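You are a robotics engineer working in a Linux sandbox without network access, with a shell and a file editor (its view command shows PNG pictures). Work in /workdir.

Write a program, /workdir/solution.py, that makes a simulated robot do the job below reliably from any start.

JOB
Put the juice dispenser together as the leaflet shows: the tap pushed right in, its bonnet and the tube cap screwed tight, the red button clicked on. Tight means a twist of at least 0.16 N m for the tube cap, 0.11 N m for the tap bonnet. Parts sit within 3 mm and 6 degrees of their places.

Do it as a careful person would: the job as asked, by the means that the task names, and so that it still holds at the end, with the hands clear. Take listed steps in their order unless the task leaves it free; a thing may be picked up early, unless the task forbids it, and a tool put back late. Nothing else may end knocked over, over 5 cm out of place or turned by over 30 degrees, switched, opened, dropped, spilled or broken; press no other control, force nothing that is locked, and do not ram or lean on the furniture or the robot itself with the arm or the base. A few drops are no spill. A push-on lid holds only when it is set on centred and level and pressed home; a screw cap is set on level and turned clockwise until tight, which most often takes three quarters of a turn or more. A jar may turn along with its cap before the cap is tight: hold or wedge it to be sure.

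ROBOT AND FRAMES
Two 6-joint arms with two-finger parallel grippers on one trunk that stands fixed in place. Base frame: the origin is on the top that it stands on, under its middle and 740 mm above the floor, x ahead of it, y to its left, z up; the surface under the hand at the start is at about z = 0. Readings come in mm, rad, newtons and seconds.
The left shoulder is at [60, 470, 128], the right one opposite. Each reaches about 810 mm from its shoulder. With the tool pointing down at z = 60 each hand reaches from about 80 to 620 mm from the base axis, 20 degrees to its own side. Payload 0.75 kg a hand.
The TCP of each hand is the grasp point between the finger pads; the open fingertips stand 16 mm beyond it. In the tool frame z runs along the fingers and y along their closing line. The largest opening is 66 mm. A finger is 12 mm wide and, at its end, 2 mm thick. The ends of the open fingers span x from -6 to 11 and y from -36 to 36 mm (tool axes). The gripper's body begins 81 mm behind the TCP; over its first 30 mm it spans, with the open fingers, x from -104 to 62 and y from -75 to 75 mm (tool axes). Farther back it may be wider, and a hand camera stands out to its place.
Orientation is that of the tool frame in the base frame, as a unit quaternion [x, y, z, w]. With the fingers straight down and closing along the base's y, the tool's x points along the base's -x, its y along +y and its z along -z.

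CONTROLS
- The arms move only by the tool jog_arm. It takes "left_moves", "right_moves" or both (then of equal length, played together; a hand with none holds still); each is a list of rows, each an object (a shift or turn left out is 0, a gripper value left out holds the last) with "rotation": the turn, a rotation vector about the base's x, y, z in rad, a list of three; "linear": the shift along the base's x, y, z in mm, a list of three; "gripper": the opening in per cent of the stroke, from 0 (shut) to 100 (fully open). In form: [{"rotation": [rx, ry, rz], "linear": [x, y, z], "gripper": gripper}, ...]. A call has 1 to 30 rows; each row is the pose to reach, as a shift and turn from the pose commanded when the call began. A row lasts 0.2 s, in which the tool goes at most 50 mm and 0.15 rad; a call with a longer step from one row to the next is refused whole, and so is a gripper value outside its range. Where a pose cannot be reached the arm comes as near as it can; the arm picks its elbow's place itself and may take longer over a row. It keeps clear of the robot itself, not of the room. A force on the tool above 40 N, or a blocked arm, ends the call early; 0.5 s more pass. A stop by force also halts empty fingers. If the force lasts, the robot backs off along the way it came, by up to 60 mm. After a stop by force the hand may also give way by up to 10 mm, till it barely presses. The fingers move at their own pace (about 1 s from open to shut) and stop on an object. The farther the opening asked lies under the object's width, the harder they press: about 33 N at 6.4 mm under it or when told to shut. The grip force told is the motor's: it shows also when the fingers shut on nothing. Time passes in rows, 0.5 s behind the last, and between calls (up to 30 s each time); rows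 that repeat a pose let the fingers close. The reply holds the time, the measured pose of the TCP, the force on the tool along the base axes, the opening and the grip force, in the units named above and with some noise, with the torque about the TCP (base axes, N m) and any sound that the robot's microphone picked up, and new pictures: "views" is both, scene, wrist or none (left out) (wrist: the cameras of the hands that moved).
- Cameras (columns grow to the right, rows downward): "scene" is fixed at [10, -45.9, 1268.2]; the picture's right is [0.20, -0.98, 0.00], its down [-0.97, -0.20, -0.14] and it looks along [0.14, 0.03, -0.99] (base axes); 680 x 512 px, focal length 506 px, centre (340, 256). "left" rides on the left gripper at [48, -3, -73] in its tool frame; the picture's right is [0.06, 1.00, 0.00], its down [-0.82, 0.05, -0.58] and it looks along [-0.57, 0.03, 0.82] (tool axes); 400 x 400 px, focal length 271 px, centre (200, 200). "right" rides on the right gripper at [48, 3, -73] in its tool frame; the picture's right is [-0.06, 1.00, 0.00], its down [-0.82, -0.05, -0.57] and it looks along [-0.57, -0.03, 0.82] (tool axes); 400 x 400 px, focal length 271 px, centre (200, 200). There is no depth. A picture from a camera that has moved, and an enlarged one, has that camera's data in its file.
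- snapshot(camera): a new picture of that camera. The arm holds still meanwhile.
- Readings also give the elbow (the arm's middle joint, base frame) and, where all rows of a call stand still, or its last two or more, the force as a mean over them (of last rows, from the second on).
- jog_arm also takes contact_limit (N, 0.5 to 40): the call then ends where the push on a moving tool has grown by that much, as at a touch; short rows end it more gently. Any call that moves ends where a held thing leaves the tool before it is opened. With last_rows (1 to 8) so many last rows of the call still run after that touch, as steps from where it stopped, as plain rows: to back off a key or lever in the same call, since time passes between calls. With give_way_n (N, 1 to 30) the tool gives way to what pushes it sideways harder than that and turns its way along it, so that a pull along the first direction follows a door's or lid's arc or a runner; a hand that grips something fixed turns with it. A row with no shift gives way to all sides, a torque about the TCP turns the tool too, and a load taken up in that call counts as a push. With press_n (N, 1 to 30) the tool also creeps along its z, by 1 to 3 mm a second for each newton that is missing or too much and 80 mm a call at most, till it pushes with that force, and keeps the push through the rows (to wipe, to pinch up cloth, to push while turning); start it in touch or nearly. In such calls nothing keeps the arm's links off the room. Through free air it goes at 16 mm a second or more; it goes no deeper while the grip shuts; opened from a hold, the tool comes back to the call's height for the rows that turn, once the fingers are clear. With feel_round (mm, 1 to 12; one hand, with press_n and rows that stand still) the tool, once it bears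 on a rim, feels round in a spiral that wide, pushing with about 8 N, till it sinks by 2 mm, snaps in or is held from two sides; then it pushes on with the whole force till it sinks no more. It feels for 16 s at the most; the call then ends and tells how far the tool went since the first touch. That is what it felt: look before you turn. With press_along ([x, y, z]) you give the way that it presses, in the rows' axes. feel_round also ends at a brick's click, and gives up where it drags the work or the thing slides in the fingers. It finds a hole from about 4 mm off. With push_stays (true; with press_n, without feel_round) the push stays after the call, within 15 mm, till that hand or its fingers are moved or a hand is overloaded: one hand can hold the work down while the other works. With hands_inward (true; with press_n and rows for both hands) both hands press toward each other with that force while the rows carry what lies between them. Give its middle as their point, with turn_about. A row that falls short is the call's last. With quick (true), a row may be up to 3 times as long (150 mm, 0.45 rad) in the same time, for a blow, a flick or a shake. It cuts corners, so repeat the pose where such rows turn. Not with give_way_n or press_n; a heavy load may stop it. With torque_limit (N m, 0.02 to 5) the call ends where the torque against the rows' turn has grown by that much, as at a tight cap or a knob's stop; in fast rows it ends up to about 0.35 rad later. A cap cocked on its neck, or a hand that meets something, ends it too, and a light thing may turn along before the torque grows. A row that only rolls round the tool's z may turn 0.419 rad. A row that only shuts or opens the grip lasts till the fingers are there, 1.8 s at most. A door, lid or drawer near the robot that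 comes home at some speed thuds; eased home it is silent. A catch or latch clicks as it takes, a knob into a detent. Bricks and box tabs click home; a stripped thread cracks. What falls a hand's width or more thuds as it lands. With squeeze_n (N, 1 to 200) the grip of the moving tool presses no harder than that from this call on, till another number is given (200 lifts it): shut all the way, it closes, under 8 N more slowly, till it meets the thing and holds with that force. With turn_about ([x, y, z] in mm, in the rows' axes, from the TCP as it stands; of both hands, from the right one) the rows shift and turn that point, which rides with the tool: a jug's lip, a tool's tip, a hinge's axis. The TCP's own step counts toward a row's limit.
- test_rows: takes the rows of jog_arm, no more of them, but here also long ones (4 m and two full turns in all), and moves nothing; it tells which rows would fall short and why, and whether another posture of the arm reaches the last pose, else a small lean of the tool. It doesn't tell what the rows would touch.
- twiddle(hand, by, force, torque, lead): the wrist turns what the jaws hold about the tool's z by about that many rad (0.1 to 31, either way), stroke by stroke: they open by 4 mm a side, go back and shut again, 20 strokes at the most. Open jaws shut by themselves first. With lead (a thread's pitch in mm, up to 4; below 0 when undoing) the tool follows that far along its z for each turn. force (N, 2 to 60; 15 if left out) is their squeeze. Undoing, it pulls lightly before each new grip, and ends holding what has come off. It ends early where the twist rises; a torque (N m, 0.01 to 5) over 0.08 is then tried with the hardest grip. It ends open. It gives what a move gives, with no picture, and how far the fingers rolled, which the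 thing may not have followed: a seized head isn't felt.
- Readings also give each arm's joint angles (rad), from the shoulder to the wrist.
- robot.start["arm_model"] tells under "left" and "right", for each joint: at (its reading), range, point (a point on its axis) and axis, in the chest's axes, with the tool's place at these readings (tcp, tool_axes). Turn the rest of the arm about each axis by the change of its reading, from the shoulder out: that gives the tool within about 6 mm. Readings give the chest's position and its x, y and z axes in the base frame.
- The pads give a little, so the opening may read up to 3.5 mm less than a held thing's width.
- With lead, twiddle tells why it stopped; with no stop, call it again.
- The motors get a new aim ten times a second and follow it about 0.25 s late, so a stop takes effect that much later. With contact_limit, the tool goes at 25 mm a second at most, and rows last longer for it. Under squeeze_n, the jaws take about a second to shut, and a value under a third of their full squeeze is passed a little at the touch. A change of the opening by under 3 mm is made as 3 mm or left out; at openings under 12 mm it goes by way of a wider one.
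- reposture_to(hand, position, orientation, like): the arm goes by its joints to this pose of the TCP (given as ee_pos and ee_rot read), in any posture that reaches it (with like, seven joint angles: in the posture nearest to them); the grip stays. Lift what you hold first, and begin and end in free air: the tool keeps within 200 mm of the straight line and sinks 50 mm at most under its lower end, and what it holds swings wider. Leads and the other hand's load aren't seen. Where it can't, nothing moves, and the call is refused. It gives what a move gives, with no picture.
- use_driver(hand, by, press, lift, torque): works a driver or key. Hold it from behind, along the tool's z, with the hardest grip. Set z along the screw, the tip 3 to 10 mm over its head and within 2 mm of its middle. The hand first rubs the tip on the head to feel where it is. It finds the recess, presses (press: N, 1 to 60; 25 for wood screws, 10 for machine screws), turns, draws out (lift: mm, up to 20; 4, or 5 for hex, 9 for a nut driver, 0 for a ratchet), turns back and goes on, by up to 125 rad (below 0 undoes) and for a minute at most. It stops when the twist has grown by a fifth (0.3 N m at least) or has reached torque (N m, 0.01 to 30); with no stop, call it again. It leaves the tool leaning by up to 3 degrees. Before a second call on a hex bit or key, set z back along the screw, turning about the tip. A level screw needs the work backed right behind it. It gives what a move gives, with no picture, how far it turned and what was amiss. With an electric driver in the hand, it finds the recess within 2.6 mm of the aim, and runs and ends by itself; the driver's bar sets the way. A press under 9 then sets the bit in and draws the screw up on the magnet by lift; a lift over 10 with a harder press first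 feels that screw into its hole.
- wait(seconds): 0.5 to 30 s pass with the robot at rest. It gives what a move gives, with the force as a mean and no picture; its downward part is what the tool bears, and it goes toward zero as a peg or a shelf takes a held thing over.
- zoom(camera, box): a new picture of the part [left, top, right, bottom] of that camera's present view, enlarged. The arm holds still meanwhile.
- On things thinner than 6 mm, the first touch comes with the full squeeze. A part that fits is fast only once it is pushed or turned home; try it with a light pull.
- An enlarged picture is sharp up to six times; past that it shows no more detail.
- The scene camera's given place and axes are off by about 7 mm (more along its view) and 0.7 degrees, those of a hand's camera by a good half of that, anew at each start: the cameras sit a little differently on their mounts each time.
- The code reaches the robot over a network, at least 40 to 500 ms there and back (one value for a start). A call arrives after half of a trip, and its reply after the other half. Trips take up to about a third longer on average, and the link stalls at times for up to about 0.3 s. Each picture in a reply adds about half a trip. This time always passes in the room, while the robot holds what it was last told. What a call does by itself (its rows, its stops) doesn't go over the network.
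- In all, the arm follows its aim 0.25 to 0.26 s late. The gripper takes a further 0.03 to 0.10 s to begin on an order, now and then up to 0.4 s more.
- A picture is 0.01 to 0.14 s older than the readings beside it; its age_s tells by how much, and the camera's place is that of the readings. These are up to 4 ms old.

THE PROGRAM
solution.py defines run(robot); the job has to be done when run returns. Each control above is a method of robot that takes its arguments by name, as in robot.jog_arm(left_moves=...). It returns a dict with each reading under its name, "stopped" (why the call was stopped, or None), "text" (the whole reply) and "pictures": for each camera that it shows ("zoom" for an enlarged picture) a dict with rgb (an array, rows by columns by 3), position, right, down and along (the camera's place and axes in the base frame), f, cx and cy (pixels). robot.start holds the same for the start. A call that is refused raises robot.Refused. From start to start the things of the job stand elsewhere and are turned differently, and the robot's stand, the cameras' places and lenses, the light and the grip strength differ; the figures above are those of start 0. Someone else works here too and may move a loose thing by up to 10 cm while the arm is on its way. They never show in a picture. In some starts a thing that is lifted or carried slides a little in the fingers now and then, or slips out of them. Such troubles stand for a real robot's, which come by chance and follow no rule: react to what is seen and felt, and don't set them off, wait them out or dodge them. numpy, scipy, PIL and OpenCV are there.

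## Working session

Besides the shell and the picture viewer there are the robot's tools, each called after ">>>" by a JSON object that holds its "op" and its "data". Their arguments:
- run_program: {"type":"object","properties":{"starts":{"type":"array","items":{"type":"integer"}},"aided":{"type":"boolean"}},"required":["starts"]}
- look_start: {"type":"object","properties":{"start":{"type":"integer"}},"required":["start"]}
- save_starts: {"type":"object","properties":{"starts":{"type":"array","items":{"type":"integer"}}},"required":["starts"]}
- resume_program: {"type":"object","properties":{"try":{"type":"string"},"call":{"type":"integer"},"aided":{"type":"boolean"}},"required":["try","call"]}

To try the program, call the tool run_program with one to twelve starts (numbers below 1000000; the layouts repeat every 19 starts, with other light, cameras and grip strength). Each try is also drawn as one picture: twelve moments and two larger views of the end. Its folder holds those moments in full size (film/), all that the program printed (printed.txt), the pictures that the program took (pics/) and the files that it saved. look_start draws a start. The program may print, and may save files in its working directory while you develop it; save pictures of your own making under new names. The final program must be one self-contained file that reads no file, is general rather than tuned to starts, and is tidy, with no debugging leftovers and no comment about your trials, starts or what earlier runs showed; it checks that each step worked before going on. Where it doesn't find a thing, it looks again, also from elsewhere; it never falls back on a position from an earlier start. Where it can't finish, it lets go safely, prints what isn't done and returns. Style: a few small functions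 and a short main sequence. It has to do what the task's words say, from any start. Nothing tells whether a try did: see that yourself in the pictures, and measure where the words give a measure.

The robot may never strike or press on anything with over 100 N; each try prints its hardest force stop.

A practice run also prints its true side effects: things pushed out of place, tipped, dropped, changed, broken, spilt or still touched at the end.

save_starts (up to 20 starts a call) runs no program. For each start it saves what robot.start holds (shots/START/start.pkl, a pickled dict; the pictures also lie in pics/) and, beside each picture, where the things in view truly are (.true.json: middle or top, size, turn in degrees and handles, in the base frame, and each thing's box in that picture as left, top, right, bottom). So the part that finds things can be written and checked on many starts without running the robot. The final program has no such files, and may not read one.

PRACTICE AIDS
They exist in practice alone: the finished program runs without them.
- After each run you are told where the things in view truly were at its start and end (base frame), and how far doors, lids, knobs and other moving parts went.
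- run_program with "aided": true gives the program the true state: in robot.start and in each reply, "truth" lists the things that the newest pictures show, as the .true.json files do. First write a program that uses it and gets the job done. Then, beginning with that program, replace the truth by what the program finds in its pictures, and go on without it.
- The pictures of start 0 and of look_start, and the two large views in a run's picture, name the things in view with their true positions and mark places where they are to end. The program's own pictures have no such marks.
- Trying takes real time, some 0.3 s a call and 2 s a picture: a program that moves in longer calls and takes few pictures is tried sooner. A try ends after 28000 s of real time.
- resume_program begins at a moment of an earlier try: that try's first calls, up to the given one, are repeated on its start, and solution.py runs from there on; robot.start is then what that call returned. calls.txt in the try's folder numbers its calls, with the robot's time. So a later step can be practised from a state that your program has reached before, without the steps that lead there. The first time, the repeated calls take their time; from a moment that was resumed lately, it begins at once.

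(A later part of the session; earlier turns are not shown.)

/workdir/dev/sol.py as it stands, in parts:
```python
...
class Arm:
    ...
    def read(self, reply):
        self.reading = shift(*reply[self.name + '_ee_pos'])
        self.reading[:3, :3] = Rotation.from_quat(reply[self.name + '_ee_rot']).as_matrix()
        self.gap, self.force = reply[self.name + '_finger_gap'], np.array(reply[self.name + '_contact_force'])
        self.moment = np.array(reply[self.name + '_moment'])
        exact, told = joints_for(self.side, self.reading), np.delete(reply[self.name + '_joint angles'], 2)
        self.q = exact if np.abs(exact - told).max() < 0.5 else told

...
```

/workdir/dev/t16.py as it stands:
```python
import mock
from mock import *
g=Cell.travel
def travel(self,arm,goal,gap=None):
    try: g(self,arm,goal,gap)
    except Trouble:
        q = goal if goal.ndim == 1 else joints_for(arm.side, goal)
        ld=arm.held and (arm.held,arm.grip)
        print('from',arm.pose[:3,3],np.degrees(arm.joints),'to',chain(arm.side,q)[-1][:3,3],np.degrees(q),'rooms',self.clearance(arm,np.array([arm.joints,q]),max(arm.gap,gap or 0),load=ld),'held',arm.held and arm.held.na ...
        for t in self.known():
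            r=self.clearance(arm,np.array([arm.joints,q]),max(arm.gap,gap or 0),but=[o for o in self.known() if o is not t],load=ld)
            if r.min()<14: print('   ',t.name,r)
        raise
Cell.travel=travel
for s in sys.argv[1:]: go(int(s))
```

```bash
cd /workdir/dev; sed -n 1,620p sol.py
```

```text
"""Assemble the juice dispenser in the order of its leaflet.

Lengths are in mm and angles in rad. Poses are 4x4 matrices in the base frame.
Things are located by fitting edge models to pictures; the same fits calibrate
the arms and the cameras while the job goes on.
"""
from collections import namedtuple
from contextlib import suppress

import cv2
import numpy as np
from scipy.sparse.csgraph import dijkstra
from scipy.spatial.transform import Rotation

PI = np.pi
X, Y, Z = range(3)
UP = np.array([0, 0, 1.0])


class Trouble(Exception):
    """A step did not work."""


# ---------------------------------------------------------------- poses

def shift(x=0.0, y=0.0, z=0.0):
    pose = np.eye(4)
    pose[:3, 3] = x, y, z
    return pose


def turn(axis, angle):
    """Rotation about a coordinate axis; an array of angles gives an array of poses."""
    i, j = (axis + 1) % 3, (axis + 2) % 3
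    pose = np.tile(np.eye(4), np.shape(angle) + (1, 1))
    pose[..., i, i] = pose[..., j, j] = np.cos(angle)
    pose[..., j, i] = np.sin(angle)
    pose[..., i, j] = -np.sin(angle)
    return pose


inv = np.linalg.inv
norm = np.linalg.norm


def apply(pose, points):
    return points @ np.swapaxes(pose[..., :3, :3], -1, -2) + (pose[..., None, :3, 3] if pose.ndim > 2 else pose[:3, 3])


def to_vector(pose):
    """Shift and rotation vector of a pose."""
    return np.r_[pose[:3, 3], Rotation.from_matrix(pose[:3, :3]).as_rotvec()]


def to_pose(vector):
    pose = shift(*vector[:3])
    pose[:3, :3] = Rotation.from_rotvec(vector[3:]).as_matrix()
    return pose


def nudged(pose, motion):
    """The pose shifted along the base's axes and turned about them at its own origin."""
    return shift(*pose[:3, 3]) @ to_pose(motion) @ shift(*-pose[:3, 3]) @ pose


def adjoint(pose):
    """Carries a small motion from the frame of the pose to its parent frame."""
    rotation = pose[:3, :3]
    return np.block([[rotation, np.cross(pose[:3, 3], rotation.T).T], [np.zeros((3, 3)), rotation]])


def apart(a, b):
    """Distance and angle between two poses."""
    offset = to_vector(inv(a) @ b)
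    return norm(offset[:3]), norm(offset[3:])


def between(a, b, length, angle):
    """Poses on the straight way from a to b, ending with b, no farther apart than given."""
    motion = to_vector(inv(a) @ b)
    count = int(max(norm(motion[:3]) / length, norm(motion[3:]) / angle)) + 1
    return [a @ to_pose(motion * (k + 1) / count) for k in range(count)]


def heading(pose):
    return np.arctan2(pose[1, 0], pose[0, 0])


def circle(count):
    return np.arange(count) * 2 * PI / count


# ---------------------------------------------------------------- arm kinematics

SHOULDER = {1: np.array([60, 470, 128.0]), -1: np.array([60, -470, 128.0])}
UPPER_ARM, FOREARM, HAND = (59.55, 0, 300), 300, 199.7
AXES = (Z, Y, Y, Z, Y, Z)
LOWEST = np.array([-2.9, -1.7, 0.45, -2.9, 0.2, -2.95])
HIGHEST = np.array([2.9, 1.17, 2.9, 2.9, 2.1, 2.95])


def chain(side, q):
    """Frames of the six joints and of the tool; side is 1 for the left arm, -1 for the right."""
    links = (0, 0, 0), UPPER_ARM, (0, 0, FOREARM), (0, 0, 0), (0, 0, 0), (0, 0, HAND)
    pose, frames = shift(*SHOULDER[side]), []
    for j, axis in enumerate(AXES):
        frames.append(pose @ turn(axis, q[..., j] * (-side if axis == Z else 1)))
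        pose = frames[-1] @ shift(*links[j])
    return frames + [pose]


def joints_for(side, pose):
    """Inverse kinematics, not a number where the pose is out of reach."""
    wrist = pose[..., :3, 3] - HAND * pose[..., :3, 2] - SHOULDER[side]
    x, y, z = np.moveaxis(wrist, -1, 0)
    upper, bend = norm(UPPER_ARM), np.arctan2(UPPER_ARM[0], UPPER_ARM[2])
    with np.errstate(invalid='ignore'):
        elbow = np.arccos((x * x + y * y + z * z - upper ** 2 - FOREARM ** 2) / (2 * upper * FOREARM))
    waist = np.arctan2(y, x)
    lean = np.arctan2(np.hypot(x, y), z) - np.arctan2(FOREARM * np.sin(elbow), upper + FOREARM * np.cos(elbow))
    rest = turn(Y, -lean - elbow) @ turn(Z, -waist) @ pose
    return np.stack([-side * waist, lean - bend, elbow + bend,
                     -side * np.arctan2(rest[..., 1, 2], rest[..., 0, 2]),
                     np.arccos(np.clip(rest[..., 2, 2], -1, 1)),
                     -side * np.arctan2(rest[..., 2, 1], -rest[..., 2, 0])], -1)


def slack(q):
    """How far the joints stay from their limits; negative where they cannot be used."""
    return np.nan_to_num(np.minimum(q - LOWEST, HIGHEST - q), nan=-1.0).min(-1)


# ---------------------------------------------------------------- shapes

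class Box:
    """A solid block standing on its centre point; drawn tells which of its edges show."""

    def __init__(self, size, place=np.eye(4), drawn='all'):
        self.half = np.array(size, float) / 2
        self.place, self.drawn, self.solid, self.opaque = place @ shift(z=self.half[Z]), drawn, True, True

    def edges(self, eye, step):
        points, ways = [], []
        for axis in range(3):
            count = max(1, round(2 * self.half[axis] / step))
            for u, v in (-1, -1), (-1, 1), (1, -1), (1, 1):
                edge = np.zeros((count, 3))
                edge[:, axis] = ((np.arange(count) + 0.5) / count * 2 - 1) * 0.95
                edge[:, (axis + 1) % 3], edge[:, (axis + 2) % 3] = u, v
                if self.drawn == 'all' or edge[0, Z] > -1:
                    points.append(edge * self.half)
                    ways.append(np.tile(np.eye(3)[axis], (count, 1)))
        return np.vstack(points), np.vstack(ways)

    def hides(self, eye, rays, grow):
        with np.errstate(all='ignore'):
            a, b = (-self.half - grow - eye) / rays, (self.half + grow - eye) / rays
        return np.maximum(np.minimum(a, b).max(1), 0) < np.minimum(np.maximum(a, b).min(1), 1)

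    def distance(self, points):
        beyond = np.abs(points) - self.half
        return norm(np.maximum(beyond, 0), axis=-1) + np.minimum(beyond.max(-1), 0)


class Tube:
    """A cylinder along z from bottom to top, hollow if it has a bore."""

    def __init__(self, radius, bottom, top, bore=0, place=np.eye(4), drawn='all', opaque=True):
        self.radius, self.bottom, self.top, self.bore = radius, bottom, top, bore
        self.place, self.drawn, self.solid, self.opaque = place, drawn, True, opaque

    def edges(self, eye, step):
        points, ways = [], []
        for radius in filter(None, (self.radius, self.bore)):
            a = circle(max(12, int(2 * PI * radius / step)))
            for z in {'all': (self.bottom, self.top), 'top': (self.top,), 'sides': ()}[self.drawn]:
                points.append(np.c_[radius * np.cos(a), radius * np.sin(a), 0 * a + z])
                ways.append(np.c_[-np.sin(a), np.cos(a), 0 * a])
        count = max(1, int((self.top - self.bottom) / step))
        z = self.bottom + (np.arange(count) + 0.5) / count * (self.top - self.bottom)
        for sign in -1, 1:
            a = np.arctan2(eye[Y], eye[X]) + sign * np.arccos(self.radius / max(norm(eye[:2]), self.radius))
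            points.append(np.c_[0 * z + self.radius * np.cos(a), 0 * z + self.radius * np.sin(a), z])
            ways.append(np.tile([0, 0, 1.0], (count, 1)))
            if norm(eye[:2]) < self.radius + 2:
                points[-1], ways[-1] = points[-1][:0], ways[-1][:0]
        return np.vstack(points), np.vstack(ways)

    def hides(self, eye, rays, grow):
        def within(radius):
            a, b = (rays[:, :2] ** 2).sum(1) + 1e-12, rays[:, :2] @ eye[:2]
            root = np.sqrt(np.maximum(b * b - a * (eye[:2] @ eye[:2] - radius ** 2), 0))
            return (-b - root) / a, (-b + root) / a
        with np.errstate(all='ignore'):
            u, v = (self.bottom - grow - eye[Z]) / rays[:, Z], (self.top + grow - eye[Z]) / rays[:, Z]
        enter, leave = within(self.radius + grow)
        enter = np.maximum(np.maximum(enter, np.minimum(u, v)), 0)
        leave = np.minimum(np.minimum(leave, np.maximum(u, v)), 1)
        first, last = within(max(self.bore - grow, 0))
        return (enter < leave) & ((enter < first) | (leave > last))

    def distance(self, points):
        r, z = norm(points[..., :2], axis=-1), points[..., Z]
        sideways = np.maximum(r - self.radius, self.bore - r) if self.bore else r - self.radius
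        along = np.maximum(z - self.top, self.bottom - z)
        return np.hypot(np.maximum(sideways, 0), np.maximum(along, 0)) + np.minimum(np.maximum(sideways, along), 0)


class Line:
    """Visible edges through the given corners, without a body; dark says that their left side is the darker."""

    def __init__(self, corners, dark=False):
        self.corners, self.dark = np.array(corners, float), dark
        self.place, self.drawn, self.solid, self.opaque = np.eye(4), 'all', False, False

    def edges(self, eye, step):
        points, ways = [], []
        for a, b in zip(self.corners, self.corners[1:]):
            count = max(1, round(norm(b - a) / step))
            points.append(a + (np.arange(count)[:, None] + 0.5) / count * (b - a))
            ways.append(np.tile((b - a) / norm(b - a), (count, 1)))
        return np.vstack(points), np.vstack(ways)


def rectangle(width, depth, z, x=0.0, y=0.0, dark=False):
    return Line([(x + u * width / 2, y + v * depth / 2, z) for u, v in ((-1, -1), (1, -1), (1, 1), (-1, 1), (-1, -1))], dark)


def ring(radius, z, dark=False):
    return Line([(radius * np.cos(a), radius * np.sin(a), z) for a in np.linspace(0, 2 * PI, 13 + int(2 * radius))], dark)


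def hidden(model, eye, points, grow=-0.15):
    """Which points the model hides from the eye, all in the model's frame."""
    result = np.zeros(len(points), bool)
    for shape in model:
        if shape.opaque:
            into = inv(shape.place)
            origin = apply(into, eye)
            result |= shape.hides(origin, apply(into, points) - origin, grow)
    return result


def outline(model, eye, step):
    """Points on the edges that the eye sees, the directions of these edges, and which have a dark side."""
    points, ways, dark = [], [], []
    for shape in model:
        if shape.drawn:
            p, w = shape.edges(apply(inv(shape.place), eye), step)
            points.append(apply(shape.place, p))
            ways.append(w @ shape.place[:3, :3].T)
            dark += [getattr(shape, 'dark', False)] * len(p)
    points, ways = np.vstack(points), np.vstack(ways)
    seen = ~hidden(model, eye, points)
    return points[seen], ways[seen], np.array(dark)[seen]


def distance(model, pose, points):
    return np.min([s.distance(apply(inv(pose @ s.place), points)) for s in model if s.solid], axis=0)


# ---------------------------------------------------------------- the parts
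# A part's origin is the middle of its foot. The stand's lies under its column and
# the tap's where its two axes cross. The front of stand, tank and tap is their -y.

ALONG_Y = turn(X, -PI / 2)
LEANING = shift(y=-96.5) @ turn(X, -PI / 6)
HEXAGON = [np.array([np.cos(a), 0, np.sin(a)]) for a in np.arange(7) * PI / 3 + PI / 6]
SPIGOT_HEIGHT, TAP_OUT = 20.5, 121.5
MODELS = {
    'stand': [Box((147.5, 235.7, 11.2), shift(y=-44.3), 'top'), Tube(71, 11.2, 112), Tube(71, 112, 147, 67, drawn='top'),
              ring(66.9, 112.3), rectangle(93, 59.1, 11.2, y=-122.1, dark=True)]
    + [Box((21.2, 16.2, 23), shift(x, y, 112)) for x in (-28.9, 28.9) for y in (-37.4, 37.4)]
    + [Box((10.8, 43, 23), shift(x, 0, 112)) for x in (-54.1, 54.1)],
    'pan': [Box((90, 56, 1), drawn=None), rectangle(90.4, 55.7, 15.5), rectangle(84.9, 51.2, 15.5), rectangle(81.1, 45.9, 2)]
    + [Box((90, 2, 14), shift(y=y), None) for y in (-26.7, 26.7)]
    + [Box((2, 56, 14), shift(x=x), None) for x in (-43.7, 43.7)],
    'grid': [Box((80, 46, 21), drawn='top')] + [rectangle(4.2, 35, 21, x, dark=True) for x in range(-32, 33, 8)],
    'block': [Box((95, 56, 21), drawn='top')],
    'tank': [Tube(65, 0, 120, 62, drawn='top', opaque=False), Tube(65, 0, 3, opaque=False),
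             Tube(25.3, 3, 21, 21.1, drawn='top', opaque=False),
             Tube(12.9, -87.3, -63, place=shift(z=SPIGOT_HEIGHT) @ ALONG_Y),
             Line([9.9 * c + (0, -87.4, SPIGOT_HEIGHT) for c in HEXAGON], dark=True)],
    'tap': [Tube(12, -16, 22.5), ring(8.3, 23), Tube(5.8, -32, -16), Tube(9.5, 8, 29, place=ALONG_Y), Tube(12.3, 29, 34, place=ALONG_Y),
            Tube(8, 34, 55, place=ALONG_Y, drawn=None), Line([9.3 * c + (0, 54.5, 0) for c in HEXAGON])]
    + [Line([9.3 * c + (0, y, 0) for y in (35, 54)]) for c in HEXAGON[:6]],
    'plunger': [Tube(6.1, 0, 24), Tube(3.5, 24, 49.4), ring(2.8, 50.2)],
    'bonnet': [Tube(16.2, 0, 15.3), ring(4.3, 16)],
    'button': [Tube(11, 0, 13), Tube(8, 13, 16, drawn='top')],
    'tube': [Tube(20, 0, 120, 18.3)],
    'cap': [Tube(24.15, 0, 15.8)],
    'lid': [Tube(67, 7.8, 10), Tube(45, 0, 18, drawn=None), Tube(20, 18, 28, drawn=None, opaque=False), Tube(12.7, 32.5, 46.2)],
    'holder': [Box((110, 80, 22), drawn='top'), Tube(6.6, 21, 22.05, place=shift(-30, -21), drawn='top'),
               Box((20, 8, 7), shift(-28, 27, 22), None)],
    'leaflet': [Box((420, 4, 306), LEANING @ shift(y=2), None), Box((420, 130, 100), shift(y=31), None),
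                Line(apply(LEANING, np.array([(-210, 0, 200), (-210, 0, 0), (210, 0, 0), (210, 0, 200)])))],
    'pole': [Tube(50, 0, 60), Tube(25, 0, 1300)],
    'clutter': [Box((1600, 1600, 130))],
}
WHOLE_TAP = MODELS['tap'] + [Tube(16.2, 11, 26.3), Tube(11, 32, 45), Tube(8, 45, 48, drawn='top')]
CLARITY = {'tank': 0.45, 'bonnet': 0.75, 'tap': 0.85}
# Moves after which a part looks much as before.
LOOKALIKES = {'grid': [shift(x) for x in (-16, -8, 8, 16)], 'plunger': [shift(z=50) @ turn(X, PI)],
              'tube': [shift(z=120) @ turn(X, PI)]}


def surface_points(model):
    """Points that outline the solid shapes of a model."""
    return np.vstack([apply(s.place, s.edges(np.array([1e3, 0, 0]), 12)[0]) for s in model if s.solid and s.drawn]
                     or [model[1].edges(None, 12)[0]])


SURFACE = {name: surface_points(model) for name, model in MODELS.items()}
EXTENT = {name: norm(points[:, :2], axis=1).max() for name, points in SURFACE.items()}


def dots(width, depth, z, y=0.0, count=4):
    u, v = np.meshgrid(np.linspace(-0.5, 0.5, count), np.linspace(-0.5, 0.5, count))
    return np.c_[width * u.ravel(), depth * v.ravel() + y, np.full(u.size, z)]


def turns(count, share=1.0):
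    return turn(Z, circle(count) * share)


# What is looked for on the table, large things first: in which poses it is tried, and where it shows which colour.
LOOKS = {
    'stand': (turns(90), {'dark': dots(125, 60, 10, -TAP_OUT), 'pale': dots(70, 40, 112)}),
    'leaflet': (turn(Z, np.radians(np.arange(-120, -59))), {'pale': apply(LEANING @ turn(X, PI / 2), dots(400, 80, 0, 50, 6))}),
    'lid': (turns(1), {'dark': dots(12, 12, 46), 'grey': dots(80, 80, 15, count=2)}),
    'block': (turns(24, 0.5), {'blue': dots(82, 44, 21)}),
    'holder': (turns(60), {'wood': dots(96, 66, 22), 'dark': dots(3, 3, 22, -21, 2) + (-30, 0, 0)}),
< truncated lines 333-352 >
..., and the turns that leave it the same.
Handle = namedtuple('Handle', 'width grasps turns')
TILTS, SLANTS = np.radians([0, 8, -8, 16, -16, 24, -24, 32, -32, 40, -40]), np.radians([50, -50, 62, -62])
HANDLES = {
    'pan': Handle(56, np.concatenate([shift(x) @ from_above(14.8, TILTS) for x in (0, 20, -20, 32, -32)]), turns(2)),
    'grid': Handle(46, np.concatenate([shift(x) @ from_above(21.3, TILTS) for x in (0, 20, -20, 30, -30)]), turns(2)),
    'block': Handle(56, np.concatenate([shift(x) @ from_above(15, TILTS) for x in (0, 5, -5)]), turns(2)),
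    'tank': Handle(3, np.concatenate([side @ shift(y=r) @ from_above(102, TILTS) for side in turns(24) for r in (-63.5, 63.5)]),
                   turns(1)),
    'tap': Handle(55, np.array([shift(z=-4.5) @ turn(Z, tilt) @ turn(Y, side) @ turn(Z, roll) @ shift(-2.5, 0, -9)
                                for tilt in TILTS for side in (PI / 2, -PI / 2) for roll in (PI / 2, -PI / 2)]), turns(1)),
    'plunger': Handle(7, np.r_[from_above(43, TILTS), from_above(43, SLANTS) @ shift(z=-2)], turns(36)),
    'bonnet': Handle(32.6, from_above(9, TILTS, 0), turns(36)),
    'button': Handle(22, from_above(9, TILTS), turns(36)),
    'tube': Handle(40, from_above(104, TILTS), turns(36)),
    'cap': Handle(48.6, from_above(9, TILTS, 0), turns(36)),
    'lid': Handle(25.4, from_above(39.5, TILTS), turns(36)),
}
# These grasps serve only to move the tap and a fallen plunger about on the table, and to stand a fallen tube up.
SPARE_HANDLES = {
    'tap': [Handle(width, np.concatenate([place @ turn(Y, side) @ turn(Z, across) @ half @ from_above(0, TILTS)
                                          for side in (PI / 2, -PI / 2) for half in turns(2)]), turns(1))
            for width, place, across in ((11.6, shift(z=-25), 0), (18, shift(y=46), PI / 2))],
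    'plunger': [Handle(12.2, from_above(12, [PI / 2, -PI / 2]) @ shift(z=-2), turns(36))],
    'tube': [Handle(40, from_above(70, np.radians([35, -35, 45, -45, 55, -55])), turns(36))],
}


# ---------------------------------------------------------------- pictures

# Where a picture was taken from: the arm's side, its joints, and the camera's pose in the tool frame.
Stance = namedtuple('Stance', 'side q mount')


class View:
    """A picture from a hand's camera."""

    def __init__(self, picture, arm):
        self.rgb, self.f = picture['rgb'], picture['f']
        self.centre = np.array([picture['cx'], picture['cy']]) - 0.5
        self.size = np.array(self.rgb.shape[1::-1])
        self.image = cv2.GaussianBlur(16 * np.sqrt(self.rgb.astype(np.float32) + 8), (0, 0), 0.7)
        u, _, v = np.linalg.svd(np.c_[picture['right'], picture['down'], picture['along']])
        camera = shift(*picture['position'])
        camera[:3, :3] = u @ v
        self.stance = Stance(arm.side, arm.q, inv(arm.reading) @ camera)
        self.mask = np.zeros(self.rgb.shape[:2], np.uint8)
        self.blockers, self.maps, self.table = [], None, None

    def pixels(self, points):
        return self.centre + self.f * points[..., :2] / np.maximum(points[..., 2:], 1)

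    def rays(self, pixels):
        return np.concatenate([(pixels - self.centre) / self.f, np.ones_like(pixels[..., :1])], -1)

    def cover(self, points):
        """Masks the convex body with these corners, given in the camera's frame."""
        corners = np.clip(self.pixels(points), -1e4, 1e4).astype(np.int32)
        cv2.fillConvexPoly(self.mask, cv2.convexHull(corners), 1)

    def shows(self, points):
        """Which points, in the camera's frame, are in the picture and behind nothing known."""
        uv = self.pixels(points)
        ok = (points[:, Z] > 10) & (uv > 2).all(1) & (uv < self.size - 3).all(1)
        ok[ok] = self.mask[uv[ok, 1].astype(int), uv[ok, 0].astype(int)] == 0
        for model, pose in self.blockers:
            into = inv(pose)
            ok[ok] = ~hidden(model, into[:3, 3], apply(into, points[ok]), 0.3)
        return ok

    def project(self, model, pose, spacing=4):
        """A model's edge points that show: in its own frame, in the camera's and in the picture, with their normals."""
        own, ways, dark = outline(model, inv(pose)[:3, 3], spacing * max(norm(pose[:3, 3]), 60) / self.f)
        points = apply(pose, own)
        uv, ok = self.pixels(points), self.shows(points)
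        along = self.pixels(points + 0.1 * ways @ pose[:3, :3].T) - uv
        normals = along[:, ::-1] * (-1, 1) / (norm(along, axis=1, keepdims=True) + 1e-12)
        return own[ok], points[ok], uv[ok], normals[ok], dark[ok]

    def sample(self, uv):
        uv = uv.astype(np.float32)
        return cv2.remap(self.image, uv[..., 0], uv[..., 1], cv2.INTER_LINEAR, borderMode=cv2.BORDER_REPLICATE)

    def nearest_edges(self, uv, normals, dark, reach):
        """For each point the offset to the likeliest edge along its normal, and a weight."""
        steps = np.arange(-reach - 1, reach + 1.01, 0.5)
        across = uv[:, None] + steps[:, None] * normals[:, None]
        along = normals[:, None, ::-1] * (1, -1)
        profile = np.mean([self.sample(across + k * along) for k in (-1.5, 0, 1.5)], axis=0)
        rise = profile[:, 2:] - profile[:, :-2]
        slope = norm(rise, axis=2) * ~(dark[:, None] & (rise.sum(2) < 0))
        before, here, after = slope[:, :-2], slope[:, 1:-1], slope[:, 2:]
        merit = ((here >= before) & (here > after)) * here / (here + 12) * np.exp(-1.4 * (steps[2:-2] / reach) ** 2)
        best = np.arange(len(uv)), merit.argmax(1)
        a, b, c = before[best], here[best], after[best]
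        offset = steps[2:-2][best[1]] + 0.5 * np.clip(0.5 * (a - c) / np.minimum(a - 2 * b + c, -1e-6), -0.5, 0.5)
        return offset, (merit[best] > 0) * b * b / (b * b + 36)


def edge_maps(image, blur):
    """How clearly each pixel lies on an edge whose normal has one of eight directions."""
    gx, gy = cv2.Sobel(image, cv2.CV_32F, 1, 0) / 8, cv2.Sobel(image, cv2.CV_32F, 0, 1) / 8
    xx, xy, yy = (gx * gx).sum(2), (gx * gy).sum(2), (gy * gy).sum(2)
    maps = []
    for a in circle(16)[:8]:
        energy = np.float32(np.cos(a) ** 2 * xx + np.sin(2 * a) * xy + np.sin(a) ** 2 * yy)
        clear = (energy / (xx + yy + 1e-3)) ** 4 * energy / (energy + 50)
        maps.append(cv2.GaussianBlur(cv2.dilate(clear, np.ones((3, 3))), (0, 0), blur))
    return maps


def direction_bins(normals):
    return np.round(np.arctan2(normals[:, 1], normals[:, 0]) * 8 / PI).astype(int) % 8


def peaks(scores, count, spacing):
    scores = scores.copy()
    for _ in range(count):
        v, u = np.unravel_index(scores.argmax(), scores.shape)
        yield u, v, scores[v, u]
        scores[max(0, v - spacing):v + spacing + 1, max(0, u - spacing):u + spacing + 1] = -np.inf


def likely_shifts(view, model, pose, radius):
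    """The picture shifts within the radius at which the model's outline matches best."""
    _, _, uv, normals, _ = view.project(model, pose, 6)
    if view.maps is None:
        view.maps = [np.where(view.mask, 0.15, m) for m in edge_maps(view.image, 1.5)]
    maps = [np.pad(m, radius, constant_values=0.15) for m in view.maps]
    scores = np.zeros((2 * radius + 1, 2 * radius + 1))
    for (u, v), k in zip(np.round(uv).astype(int), direction_bins(normals)):
        scores += maps[k][v:v + 2 * radius + 1, u:u + 2 * radius + 1]
    return [np.array([u, v]) - radius for u, v, _ in peaks(scores, 3, 4)]


SIZE_ERROR = 0.2


class Fit:
    """A model's pose in the camera's frame, refined on the picture's edges from an uncertain guess."""

    def __init__(self, view, model, guess, covariance, start, reach, jump=None):
        self.pose, self.score, self.count, self.surprise, self.settled = start, 0.0, 0, 0.0, False
        prior = inv(covariance)
        for radius in [r for r in (12, 9, 7, 5, 4, 3) if r <= reach] + [2.5, 2, 1.5]:
            own, points, uv, normals, dark = view.project(model, self.pose)
            if len(uv) < 10:
                return
            slope = np.c_[normals, -(normals * points[:, :2]).sum(1) / points[:, Z]] * view.f / points[:, Z:]
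            slope = slope @ self.pose[:3, :3]
            jacobian = np.c_[slope, np.cross(own, slope)]
            if jump is None:
                offset, weight = view.nearest_edges(uv, normals, dark, radius)
            else:
                offset, weight, jump = normals @ jump, np.full(len(uv), 0.03), None
            misfit = offset * (weight[0] != 0.03)
            depth = np.r_[own.mean(0) - inv(self.pose)[:3, 3], 0, 0, 0] * SIZE_ERROR / norm(own.std(0))
            for _ in range(4):
                weighted = jacobian.T * (weight / (1 + (misfit / (0.4 * radius)) ** 2) ** 2)
                damped = np.linalg.solve(np.eye(6) + weighted @ jacobian @ np.outer(depth, depth), weighted)
                information, pull = damped @ jacobian, damped @ offset
                step = np.linalg.solve(information + prior, pull - prior @ to_vector(inv(guess) @ self.pose))
                misfit = offset - jacobian @ step
            self.pose = self.pose @ to_pose(step)
        self.information, self.pull = information, pull - information @ step
        self.count, self.score = len(uv), float(np.mean(weight * np.exp(-misfit ** 2)))
        error = to_vector(inv(guess) @ self.pose)
        self.surprise = float(np.sqrt(error @ prior @ error))

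    def merit(self):
        return self.score * np.exp(-0.008 * self.surprise ** 2)


def best_fit(view, model, guess, covariance, lever, lookalikes):
    """Fits the model, searching as widely as the covariance of the guess calls for; its turn shows at the lever's end."""
    scatter, scale = guess[:3, :3] @ covariance[:3, :3] @ guess[:3, :3].T, view.f / max(guess[Z, 3], 50)
    radius = int(3 * np.sqrt(scatter[X, X] + scatter[Y, Y]) * scale)
    fits = [Fit(view, model, guess, covariance, guess, radius)]
    if radius > 5:
        fits += [Fit(view, model, guess, covariance, guess, radius / 3 + 3, jump)
                 for jump in likely_shifts(view, model, guess, min(radius, 90))]
    start, swing = max(fits, key=Fit.merit).pose, 3 * np.sqrt(covariance[5, 5])
    for yaw in np.linspace(0, swing, min(int(swing * lever * scale / 12), 8) + 1)[1:]:
        fits += [Fit(view, model, guess, covariance, start @ turn(Z, sign * yaw), 7) for sign in (-1, 1)]
    start = max(fits, key=Fit.merit).pose
    fits += [Fit(view, model, guess, covariance, start @ move, 5) for move in lookalikes
             if (to_vector(move) ** 2 < 100 * np.diag(covariance)).all()]
    return max(fits, key=Fit.merit)


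# ---------------------------------------------------------------- searching a picture

TABLE = np.array([(-60, -600), (700, 600)])


def table_grid(corners, step):
    """Points of the table top between two corners, in rows of rising y."""
    x, y = np.meshgrid(*(np.arange(low, high, step) for low, high in np.transpose(corners)))
    return np.stack([x, y, 0 * x], -1)


def colour_maps(image, table):
    """How clearly each pixel has each colour, judged against the colour of the table."""
    r, g, b = np.moveaxis(2 * np.log(image / table), -1, 0)
    grey = np.minimum(2 * (b - r) - 0.14, 0.7 - (b - r))
    cues = {'blue': b - r - 0.6, 'red': r - g - 0.35, 'dark': np.minimum(-g - 0.45, 0.6 - np.abs(b - r)),
            'grey': np.minimum(grey, g + 0.55), 'pale': np.minimum(grey, g + 0.2), 'wood': np.minimum(2 * (r - b) - 0.18, g + 0.4)}
    return {name: np.clip(0.5 + 4 * cue, 0, 1) for name, cue in cues.items()}


def tint(view, name, pose):
    """How well the colours fit a thing at this pose in the camera's frame."""
    return np.mean([colour_maps(view.sample(view.pixels(apply(pose, at))[None]), view.table)[colour].mean()
                    for colour, at in LOOKS[name][1].items()])


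class Overhead:
    """A view redrawn from straight above, in layers for the heights at which a thing's edges lie."""
    CELL, STOREY, BORDER = 2.0, 8.0, 130

    def __init__(self, view, camera):
        self.view, self.camera, self.layers = view, camera, {}
        spots = table_grid(TABLE, 20).reshape(-1, 3)
        spots = spots[view.shows(apply(inv(camera), spots)) & (norm(spots - camera[:3, 3], axis=1) < 1.8 * camera[Z, 3])]
        view.table = np.median(view.sample(view.pixels(apply(inv(camera), spots))[None])[0], axis=0)
        self.middle = spots.mean(0)
        self.ground = table_grid([spots.min(0)[:2] - 20, spots.max(0)[:2] + 20], self.CELL)

    def layer(self, storey):
        if storey not in self.layers:
            uv = self.view.pixels(apply(inv(self.camera), self.ground + (0, 0, storey * self.STOREY))).astype(np.float32)
            image, seen = self.view.sample(uv), cv2.remap(1 - self.view.mask, uv, None, cv2.INTER_NEAREST)
            maps = {**dict(enumerate(edge_maps(image, 1.0))), **colour_maps(image, self.view.table)}
            self.layers[storey] = {key: np.pad(np.uint8(255 * plane * seen), self.BORDER) for key, plane in maps.items()}
        return self.layers[storey]

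    def gather(self, keys, points):
        """For each spot of the table the mean of the named maps at these offsets from it."""
        rows, columns = self.ground.shape[:2]
        storeys = np.round(points[:, Z] / self.STOREY).astype(int)
        slant = (self.camera[:2, 3] - self.middle[:2]) / self.camera[Z, 3]
        cells = np.round((points[:, :2] + np.outer(storeys * self.STOREY - points[:, Z], slant)) / self.CELL).astype(int)
        total = np.zeros((rows, columns), np.uint16)
        for key, storey, (u, v) in zip(keys, storeys, cells + self.BORDER):
            total += self.layer(storey)[key][v:v + rows, u:u + columns]
        return total / np.float32(255 * len(points))

    def candidates(self, name, lifted):
        """The likeliest poses of a thing, each after its score; one that has been lifted may have fallen over."""
        poses, colours = LOOKS[name]
        poses = poses[lifted | (poses[:, Z, Z] > poses[:, Z, Z].max() - 0.5)]
        best, which = np.zeros(self.ground.shape[:2], np.float32), np.zeros(self.ground.shape[:2], int)
        for k, pose in enumerate(poses):
            eye = apply(inv(shift(*self.middle) @ pose), self.camera[:3, 3])
            points, ways, _ = outline(MODELS[name], eye, 3 + EXTENT[name] / 12)
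            points, ways = apply(pose, points), ways @ pose[:3, :3].T
            level = np.abs(ways[:, Z]) < 0.9
            scores = self.gather(direction_bins(ways[level, 1::-1] * (1, -1)), points[level])
            scores *= 0.3 + sum(self.gather([colour] * len(at), apply(pose, at)) for colour, at in colours.items()) / len(colours)
            which[scores > best], best = k, np.maximum(best, scores)
        return [(score, shift(*self.ground[v, u]) @ poses[which[v, u]]) for u, v, score in peaks(best, 4, 8)]


# ---------------------------------------------------------------- calibration

def spread(sideways, up, tilt, yaw):
    """Covariance of a pose in its own frame."""
    return np.diag(np.square([sideways, sideways, up, tilt, tilt, yaw]))
```

```bash
cd /workdir/dev; cat > unused.py <<'E'
import ast,re,collections
src=open('sol.py').read()
t=ast.parse(src)
names=collections.Counter(re.findall(r'[A-Za-z_][A-Za-z_0-9]*',src))
defs=set()
for n in ast.walk(t):
    if isinstance(n,(ast.FunctionDef,ast.ClassDef)): defs.add(n.name)
    if isinstance(n,ast.Name) and isinstance(n.ctx,ast.Store): defs.add(n.id)
    if isinstance(n,ast.Attribute) and isinstance(n.ctx,ast.Store): defs.add(n.attr)
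    if isinstance(n,ast.arg): defs.add(n.arg)
    if isinstance(n,(ast.Import,ast.ImportFrom)):
        for a in n.names: defs.add(a.asname or a.name)
print([d for d in defs if names[d]<2])
# longest functions
fs=[(n.end_lineno-n.lineno+1,n.name) for n in ast.walk(t) if isinstance(n,ast.FunctionDef)]
print(sorted(fs)[::-1][:12], len(fs))
print(max(len(l) for l in src.splitlines()))
E
python3 unused.py; grep -n "print(\|open(\|truth\|pickle" sol.py; (time OMP_NUM_THREADS=1 timeout 550 python3 t16.py 14) 2>&1 | tail -30
```

```text
[]
[(32, 'route'), (27, 'push_home'), (27, 'drag'), (27, '__init__'), (25, 'look_around'), (23, 'search'), (21, 'viewpoints'), (21, 'solve'), (21, 'clearance'), (20, 'enter'), (19, 'right_tube'), (19, 'find')] 181
139
2009:            print(f'{thing.name}: {trouble}')
2048:        print(f'Stopped: {trouble}. Not done:', ', '.join(step[0] for step in to_do))
14 37s grid:l lean 0 ->(100,220) block:l lean 8 ->(240,240) d d pan:l lean 32 q6 -6 sl 0.19 rm 10 | grid:l lean 32 q6 -22 sl 0.13 rm 9 | block:l lean 8 q6 -26 sl 0.44 rm 22 | | tank:l lean 8 eye (11,-53) (-25,-45) (49,-34) q6 -18 sl 0.43 rm 30 | tap:r lean 0 ->(100,-140) tap:l lean 24 eye (14,-38) (-34,-38) (-19,2) q6 73 sl 0.32 rm 42 | plunger:r lean 16 q6 150 sl 0.33 rm 19 | bonnet:r lean 16 q6 34 sl 0.37 rm 19 | rolls 123..37 | button:r lean 16 q6 149 sl 0.34 rm 22 | tube:r lean 40 q6 151 sl 0.31 rm 23 | cap:r lean 32 q6 147 sl 0.37 rm 18 | rolls 160..-160 | rolls 123..37 | lid:r lean 40 q6 148 sl 0.31 rm 32 |

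real	0m37.842s
user	0m33.923s
sys	0m3.163s
```

```bash
cd /workdir/dev; sed -n 1400,1760p sol.py
```

```text
    likeness = lying[:, Z, :3] @ (thing.pose[Z, :3] + 2 * UP)
    lying = lying[(likeness > likeness.max() - 0.01) & (lying[:, Z, 3] < 20)]
    for _ in range(6):
        if np.isfinite(cost.min()):
            spot = spots[cost.argmin()]
            cost[norm(spots - spot, axis=1) < 45] = np.inf
            yield from shift(*spot) @ lying[::max(1, len(lying) // 9)]


def move(cell, thing, choices):
    """Takes a thing to the best of several places on the table, each given after the effort that it will cause later."""
    for thing.handle in [HANDLES[thing.name]] + SPARE_HANDLES.get(thing.name, []):
        least, best = np.inf, None
        for later, pose in sorted(choices, key=lambda choice: choice[0]):
            if later + 1 < least:
                plan = best_carry(cell, thing, thing.pose, pose, LIFT)
                if plan.cost + later < least:
                    least, best, goal = plan.cost + later, plan, pose @ plan.spin
        if best:
            pick(cell, best.arm, thing, best.grasp)
            return put_down(cell, best.arm, goal)
    raise Trouble(f'no arm can move the {thing.name} as needed')


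def move_aside(cell, thing, keep_off):
    """Takes a loose thing to a free spot nearby that is clear of the given bodies."""
    poses = free_poses(cell, thing, lambda spots: norm(spots - thing.pose[:3, 3], axis=1), keep_off)
    move(cell, thing, [(apart(pose, thing.pose)[0] / 150, pose) for pose in poses])


def lay_by(cell, arm):
    """Sets the held thing on a free spot in front of the arm."""
    thing, handy = arm.held, np.array([260, 240 * arm.side, 0])
    poses = np.array([pose @ spin for pose in free_poses(cell, thing, lambda spots: norm(spots - handy, axis=1))
                      for spin in thing.handle.turns])
    put_down(cell, arm, poses[effort(cell, arm, poses @ inv(arm.grip), LIFT, opening(thing, 10), [thing]).argmin()])


def fetch(cell, thing, goal, offsets, arms):
    """Picks the thing up with the arm that brings it to the goal best, after laying it within that arm's reach."""
    for _ in range(3):
        thing.handle = HANDLES[thing.name]
        plan = best_carry(cell, thing, thing.pose, goal, offsets, arms)
        if np.isfinite(plan.cost):
            pick(cell, plan.arm, thing, plan.grasp)
            return plan
        poses = free_poses(cell, thing, lambda spots: np.hypot(spots[:, X] - 140, np.abs(spots[:, Y]) + 300))
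        move(cell, thing, [(best_carry(cell, thing, pose, goal, offsets, arms).cost, pose) for pose in poses])
    raise Trouble(f'no arm can bring the {thing.name} to its place')


# ---------------------------------------------------------------- fitting the parts

# Where a part ends in its parent, and how much it can shift there. The heights are counted from that place along the
# way out: where the hand looks, where the part meets the opening, how far it slides in freely, and where it is let go.
# Then the push that it gets, and the things that guide it there.
Seat = namedtuple('Seat', 'parent place play looks mouth free rest force marks')
TANK_PLAY = adjoint(shift(y=TAP_OUT)) @ spread(1.5, 0.5, 0.003, 0.05) @ adjoint(shift(y=TAP_OUT)).T
SNUG = spread(1, 1, 0.015, 0.01)
SEATS = {
    'pan': Seat('stand', shift(0, -122.1, 6), SNUG, (36, 18), 6, 1, 0, 0, ['stand']),
    'grid': Seat('pan', shift(z=4), SNUG, (43, 25), 13, 2, 0, 0, ['stand']),
    'block': Seat('stand', shift(z=112), SNUG, (53, 35), 23, 0, 0, 3, ['stand']),
    'tank': Seat('stand', shift(z=135), spread(1.2, 0.3, 0.002, 0.04), (36,), 12, 0, 0, 3, ['stand']),
    'tap': Seat('tank', shift(0, -TAP_OUT, SPIGOT_HEIGHT), TANK_PLAY + SNUG, (50, 33), 21, 10, 0, 4, ['stand', 'tank']),
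    'plunger': Seat('tap', shift(z=-6.3), spread(1, 0.7, 0.04, 0.01), (55, 42), 29.3, 0, 0, 2, ['tap']),
    'bonnet': Seat('tap', shift(z=11), SNUG, (58, 42), 20, 12.4, 6, 5, ['tap', 'plunger']),
    'button': Seat('tap', shift(z=32), SNUG, (37, 21), 12, 4, 0, 32, ['tap', 'plunger']),
    'tube': Seat('tank', shift(z=4), spread(1, 1.5, 0.02, 0.01), (132, 60, 28), 17, 0, 0, 3, ['stand', 'tank']),
    'cap': Seat('tube', shift(z=108), SNUG, (40, 24), 12, 6, 6, 4, ['tube']),
    'lid': Seat('tank', shift(z=112), SNUG, (45, 25), 8, 0, 0, 8, ['stand', 'tank']),
}
LEVEL = {'tank': 0.03, 'pan': 0.06, 'lid': 0.04}
ON_TAP = ('plunger', 'bonnet', 'button')
DITHER = [0.9 * np.sqrt(k) * np.array([np.cos(2.4 * k), np.sin(2.4 * k)]) for k in range(9)]


def seat_of(cell, thing):
    """The pose in which the part belongs, and the way out of it."""
    seat = SEATS[thing.name]
    pose = cell.things[seat.parent].pose
    if thing.name != 'tap':
        return pose @ seat.place, pose[:3, Z]
    if thing.base:
        # A fitted tap shows better than the clear tank how that is turned.
        x, y, _ = apply(inv(pose), thing.pose[:3, 3])
        pose = pose @ turn(Z, np.arctan2(x, -y))
    return pose @ seat.place, -pose[:3, Y]


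def nearest_turn(thing, pose):
    return min(pose @ thing.handle.turns, key=lambda turned: apart(turned, thing.pose)[1])


def expect_seated(cell, thing, doubt=0):
    pose = nearest_turn(thing, seat_of(cell, thing)[0])
    if thing.name == 'tank':
        pose = pose @ turn(Z, heading(inv(pose) @ thing.pose) / 2)
    cell.expect(thing, pose, SEATS[thing.name].play + spread(doubt, doubt, 0, 0))


def misfit(cell, thing, height):
    """How far a part is beside its seat and above the given height, and by what angles it is tilted and askew."""
    pose, out = seat_of(cell, thing)
    offset, tilt = thing.pose[:3, 3] - pose[:3, 3], np.arccos(min(thing.pose[:3, Z] @ pose[:3, Z], 1))
    askew = tilt if thing.round else apart(thing.pose, nearest_turn(thing, pose))[1]
    return norm(np.cross(offset, out)), offset @ out - height, tilt, askew


def look_at_seat(cell, arm, thing, afresh):
    """Measures the things that guide a part, which may have shifted, and the part if it is held."""
    seat = SEATS[thing.name]
    view = cell.hand_view(arm, seat_of(cell, thing)[0][:3, 3] + 25 * UP, 2 if thing.name in ON_TAP else 1)
    if arm.held:
        check_hold(cell, view, arm)
    seen = []
    for mark in (cell.things[name] for name in seat.marks):
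        if afresh and mark.name in SEATS:
            expect_seated(cell, mark, 1)
        seen.append(cell.sight(view, mark))
    return view if seen[0] or seen[-1] else None


def clear_look(cell, arm, tool):
    """The tool pose beside the given one from which the camera sees most of what is around the held part's seat."""
    (seat, out), target, lens = seat_of(cell, arm.held), cell.things[SEATS[arm.held.name].parent], arm.lens
    ways = np.outer(np.cos(circle(8)), seat[:3, X]) + np.outer(np.sin(circle(8)), np.cross(out, seat[:3, X]))
    steps = np.concatenate([0 * ways[:1]] + [r * ways for r in (12, 24, 36, 52)])
    poses = np.array([shift(*step) @ tool for step in steps])
    cost, shown = effort(cell, arm, poses, [], arm.gap, load=arm.load), []
    for pose in poses:
        into = inv(pose @ cell.survey.mount(lens.stance))
        lens.blockers = [(other.model, into @ (pose @ arm.grip if other is arm.held else other.pose))
                         for other in cell.known(but=[target]) if other is arm.held or other.base]
        points = apply(target.pose, lens.project(target.model, into @ target.pose)[0])
        shown.append(np.sum(1 / (1 + (norm(points - seat[:3, 3], axis=1) / 50) ** 4)))
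    return poses[np.argmin(0.2 * cost + norm(steps, axis=1) / 150 - np.array(shown) / max(*shown, 1))]


def tool_over(cell, arm, spin, height, aside=(0, 0)):
    """The tool pose that holds the part at this height over its seat; a part for the stem is kept in line with it."""
    thing = arm.held
    pose, out = seat_of(cell, thing)
    if 'plunger' in SEATS[thing.name].marks:
        stem = apply(inv(pose) @ cell.things['plunger'].pose, 50 * UP)
        pose = pose @ shift(*stem[:2] * np.clip((height - 8) / 6, thing.name == 'button', 1))
    tool = shift(*height * out) @ pose @ spin @ inv(arm.grip)
    across = tool[:3, Y] - out * (tool[:3, Y] @ out)
    return shift(*aside[0] * np.cross(across, out) + aside[1] * across) @ tool


def enter(cell, arm, spin, aside):
    """Feels the held part into its opening, and pushes it home or centres it there; tells whether it went."""
    seat = SEATS[arm.held.name]
    out = seat_of(cell, arm.held)[1]
    arm.glide(tool_over(cell, arm, spin, seat.looks[-1]))
    arm.glide(tool_over(cell, arm, spin, seat.mouth + 8, aside), 5)
    arm.settle(tool_over(cell, arm, spin, seat.mouth + 3, aside), 0.45 + np.abs(out))
    drag = max(arm.force @ out, 2)
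    for height in max(seat.mouth - 7.5, seat.free), seat.free:
        goal = tool_over(cell, arm, spin, height, aside)
        arm.slide(goal, -out)
        arm.push(goal, -out, drag + 4, -2.5, PLAY)
        if -arm.error(goal)[:3] @ out > 3.5:
            return False
    goal = tool_over(cell, arm, spin, seat.rest, aside)
    if seat.force:
        arm.push(goal, -out, min(seat.force + max(arm.force @ out, 0), 35), 6)
    else:
        arm.settle(tool_over(cell, arm, spin, 1), (0.7, 0.7, 1))
    return -arm.error(goal)[:3] @ out < 3 and (cell.snapped or arm.held.name != 'button')


def measure(cell, arm, thing, covariance, doubt=0):
    """Measures a part and the things that guide it from several sides; tells whether it showed."""
    marks, pose = [cell.things[name] for name in SEATS[thing.name].marks if name != 'plunger'], thing.pose
    for mark in marks:
        if mark.name in SEATS:
            expect_seated(cell, mark, doubt)
        elif thing.name == 'tap':
            cell.expect(mark, mark.pose, on_table(mark.pose, 4, 0.03))
    cell.expect(thing, pose, covariance)
    return inspect(cell, arm, marks + [thing])


def line_up(cell, arm, spin, heights):
    """Measures how the held part stands to its seat from these heights; tells whether both showed."""
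    thing, seen = arm.held, False
    if thing.name in WATCHED:
        arm.glide(tool_over(cell, arm, spin, heights[-1]), 8)
        seen = measure(cell, arm.other, thing, spread(4, 4, 0.03, 0.04), 3)
        if seen:
            arm.grip = inv(arm.pose) @ thing.pose
        return seen
    for k, height in enumerate(heights):
        arm.glide(tool_over(cell, arm, spin, height), 8)
        arm.glide(clear_look(cell, arm, tool_over(cell, arm, spin, height)))
        seen |= bool(look_at_seat(cell, arm, thing, k == 0))
    return seen


def check_swing(cell, arm, grasp, spin):
    """Makes sure that a part which has swung in the fingers can still be brought to its seat."""
    thing, tool = arm.held, tool_over(cell, arm, spin, 0)
    if apart(inv(grasp), arm.grip)[1] > 0.2:
        if np.isinf(effort(cell, arm, tool[None], approach(cell, thing)[1], opening(thing, 4), [thing])[0]):
            raise Trouble(f'the {thing.name} has swung too far in the fingers')


def insert(cell, arm, grasp, spin):
    """Brings the held part to its seat by sight, trying a little to each side if it does not go in."""
    thing = arm.held
    seat = SEATS[thing.name]
    check_swing(cell, arm, grasp, spin)
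    cell.travel(arm, tool_over(cell, arm, spin, seat.looks[0]))
    arm.way_out = seat_of(cell, thing)[1]
    if thing.name == 'tap':
        check_hold(cell, cell.hand_view(arm), arm)
    for attempt, aside in enumerate(DITHER):
        if not line_up(cell, arm, spin, seat.looks[-1:] if attempt else seat.looks):
            raise Trouble(f'the {thing.name} does not show at its place')
        check_swing(cell, arm, grasp, spin)
        if enter(cell, arm, spin, aside):
            return
        arm.relax()
    arm.glide(tool_over(cell, arm, spin, seat.looks[0]), 8)
    raise Trouble(f'the {thing.name} does not go in')


def is_seated(cell, arm, thing, height):
    """Looks whether the part sits at this height over its seat."""
    seat = SEATS[thing.name]
    seen, thing.base = measure(cell, arm, thing, seat.play + spread(1.5, 1.7, 0.025, 0.02)), cell.things[seat.parent]
    seated = seen and (np.abs(misfit(cell, thing, height)) < (7, 2.5, LEVEL.get(thing.name, 0.1), 0.1)).all()
    if not (seen if thing.name == 'tap' else seated):
        thing.base = None
    return seated


def brace(cell, arm, busy):
    """Holds the tank down at the back of its rim, with shut fingers, clear of the other arm's postures."""
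    slants = np.radians(np.arange(-50, 51, 10))
    poses = cell.things['tank'].pose @ np.array(
        [turn(Z, side) @ shift(0, 63.5, 120) @ turn(Z, slant) @ turn(X, PI / 2 + 0.36) @ turn(Z, roll) @ shift(x, 0, 8)
         for side in np.radians([45, -45, 55, -55]) for roll, x in ((PI / 2, 11.3), (-PI / 2, -15.7)) for slant in slants])
    cost = effort(cell, arm, shift(z=14) @ poses, [25 * UP], 0) + 0.5 * np.tile(np.abs(slants), 8)
    ok = np.isfinite(cost)
    room = np.min([arm.room_beside(joints_for(arm.side, poses[ok]), q) for q in busy], axis=0, initial=np.inf)
    cost[ok] += np.where(room > 0, 0.05 * np.maximum(40 - room, 0), np.inf)
    if np.isinf(cost.min()):
        raise Trouble(f'the {arm.name} arm cannot hold the tank down')
    pose = poses[cost.argmin()]
    cell.travel(arm, shift(z=35) @ pose, 0)
    arm.glide(shift(z=14) @ pose)
    arm.settle(shift(z=12) @ pose, (2, 2, 2))
    arm.glide(shift(z=6) @ pose, 3)
    arm.push(pose, -UP, max(arm.force[Z], 0) + 18, 12)


def withdraw(cell, arm):
    """Lifts the hand off whatever it touches and parks the arm."""
    if np.abs(arm.joints - REST).max() > 0.1:
        arm.relax()
        clear = shift(*30 * arm.way_out) @ arm.pose
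        if cell.clearance(arm, arm.joints, load=arm.load) < 8 and slack(joints_for(arm.side, clear)) > -0.1:
            arm.glide(clear)
        cell.travel(arm, REST)


def approach(cell, thing):
    """The pose in which a part belongs, and the offsets from it that it comes by."""
    (goal, out), looks = seat_of(cell, thing), SEATS[thing.name].looks
    return goal, np.outer([looks[-1], looks[0]], out)


def fit(cell, thing):
    """Fetches a part, sets it in its place and checks it."""
    seat = SEATS[thing.name]
    if misfit(cell, thing, 0)[0] < 12 and is_seated(cell, nearest_arm(cell, thing), thing, seat.rest):
        return
    _, arm, grasp, spin = fetch(cell, thing, *approach(cell, thing), [cell.right] if thing.name in ON_TAP else cell.arms)
    if thing.name in ON_TAP:
        tools = [tool_over(cell, arm, spin, height) for height in (0, *seat.looks)]
        brace(cell, arm.other, joints_for(arm.side, np.array(tools)))
    insert(cell, arm, grasp, spin)
    if thing.name == 'tap':
        arm.way_out = -arm.pose[:3, Z]
    release(cell, arm, 31, tool_over(cell, arm, spin, 0) if thing.name == 'tap' else None)
    withdraw(cell, arm.other)
    if not is_seated(cell, arm, thing, seat.rest):
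        raise Trouble(f'the {thing.name} does not sit in its place')


# ---------------------------------------------------------------- bringing the stand within reach

# Where the left hand reaches tap and tube from straight above, with the stand's front toward the robot or away from it.
WORKPLACES = shift(252, 61) @ turn(Z, -PI / 2), shift(195, 60) @ turn(Z, PI / 2)
RING_PINCHES = np.concatenate([turn(Z, side) @ shift(y=69) @ half @ from_above(143, TILTS[:7])
                               for side in np.radians(np.arange(-150, 151, 15)) for half in turns(2)])
# The point of the stand about which its friction on the table acts, and how far that friction is spread.
FOOT_CENTRE, FOOT_RADIUS = np.array([0, -30, 0]), 90


def workplace(cell):
    return min(WORKPLACES, key=lambda pose: apart(pose, cell.things['stand'].pose)[1])


def clear_the_way(cell, stand):
    """Moves loose parts out of the path along which the stand is to be drawn."""
    path = [(stand.model[:1], pose) for pose in between(stand.pose, workplace(cell), 30, 0.1)]
    for thing in cell.known():
        if thing.handle and not thing.base:
            points = apply(thing.pose, SURFACE[thing.name]) * (1, 1, 0)
            if min(distance(model, pose, points).min() for model, pose in path) < 25:
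                move_aside(cell, thing, path)


def drag(cell, arm, stand, goal):
    """Draws the stand by its ring toward the goal, pinching where it will turn as it should."""
    pinches = stand.pose @ RING_PINCHES
    moves = (goal @ RING_PINCHES - pinches)[:, :3, 3] * (1, 1, 0)
    levers = (pinches[:, :3, 3] - apply(stand.pose, FOOT_CENTRE)) * (1, 1, 0)
    yaws = np.cross(levers, moves)[:, Z] / (FOOT_RADIUS ** 2 + (levers ** 2).sum(1))
    cost = 10 * np.abs(yaws - to_vector(goal @ inv(stand.pose))[5]) + np.arccos(-pinches[:, Z, Z].clip(-1, 1))
    cost += effort(cell, arm, pinches, [40 * UP], 26, [stand])
    cost += effort(cell, arm, goal @ RING_PINCHES, [40 * UP], 26, [stand])
    if np.isinf(cost.min()):
        raise Trouble('the stand is out of reach')
    pinch, move, yaw = RING_PINCHES[cost.argmin()], moves[cost.argmin()], yaws[cost.argmin()]
    cell.travel(arm, shift(z=40) @ stand.pose @ pinch, 26)
    spot(cell, arm, stand)
    arm.glide(shift(z=5) @ stand.pose @ pinch)
    arm.settle(stand.pose @ pinch, (1.5, 1.5, 1))
    start = arm.pose
    arm.set_gap(0)
    for share in np.linspace(0, 1, int(norm(move) / 20) + 2)[1:]:
        arm.push(nudged(start, share * np.r_[move, 0, 0, yaw]), move / norm(move), 33, 0)
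    arm.relax()
    drawn = arm.pose @ inv(start) @ stand.pose
    cell.put(stand, shift(*drawn[:2, 3], stand.pose[Z, 3]) @ turn(Z, heading(drawn)))
    arm.set_gap(26)
    arm.glide(shift(z=45) @ arm.pose)
    next(views_of(cell, arm, apply(stand.pose, np.array([0, -30, 80])), (260, 340), 1), None)
    spot(cell, arm, stand, 0.2)


def bring_near(cell, stand):
    """Draws the stand, a short way at a time, to where the screw caps can be turned."""
    clear_the_way(cell, stand)
    for _ in range(25):
        goal = workplace(cell)
        length, angle = apart(stand.pose, goal)
        if length < 10 and angle < 0.15:
            return withdraw(cell, cell.left)
        drag(cell, cell.left, stand, between(stand.pose, goal, 80, 0.4)[0])
    raise Trouble('the stand does not come within reach')


def fit_in_stand(cell, thing):
    """Fits a part where the stand is, if an arm can; else draws the stand near and takes the tank out of the way."""
    stand, tank = cell.things['stand'], cell.things['tank']
```

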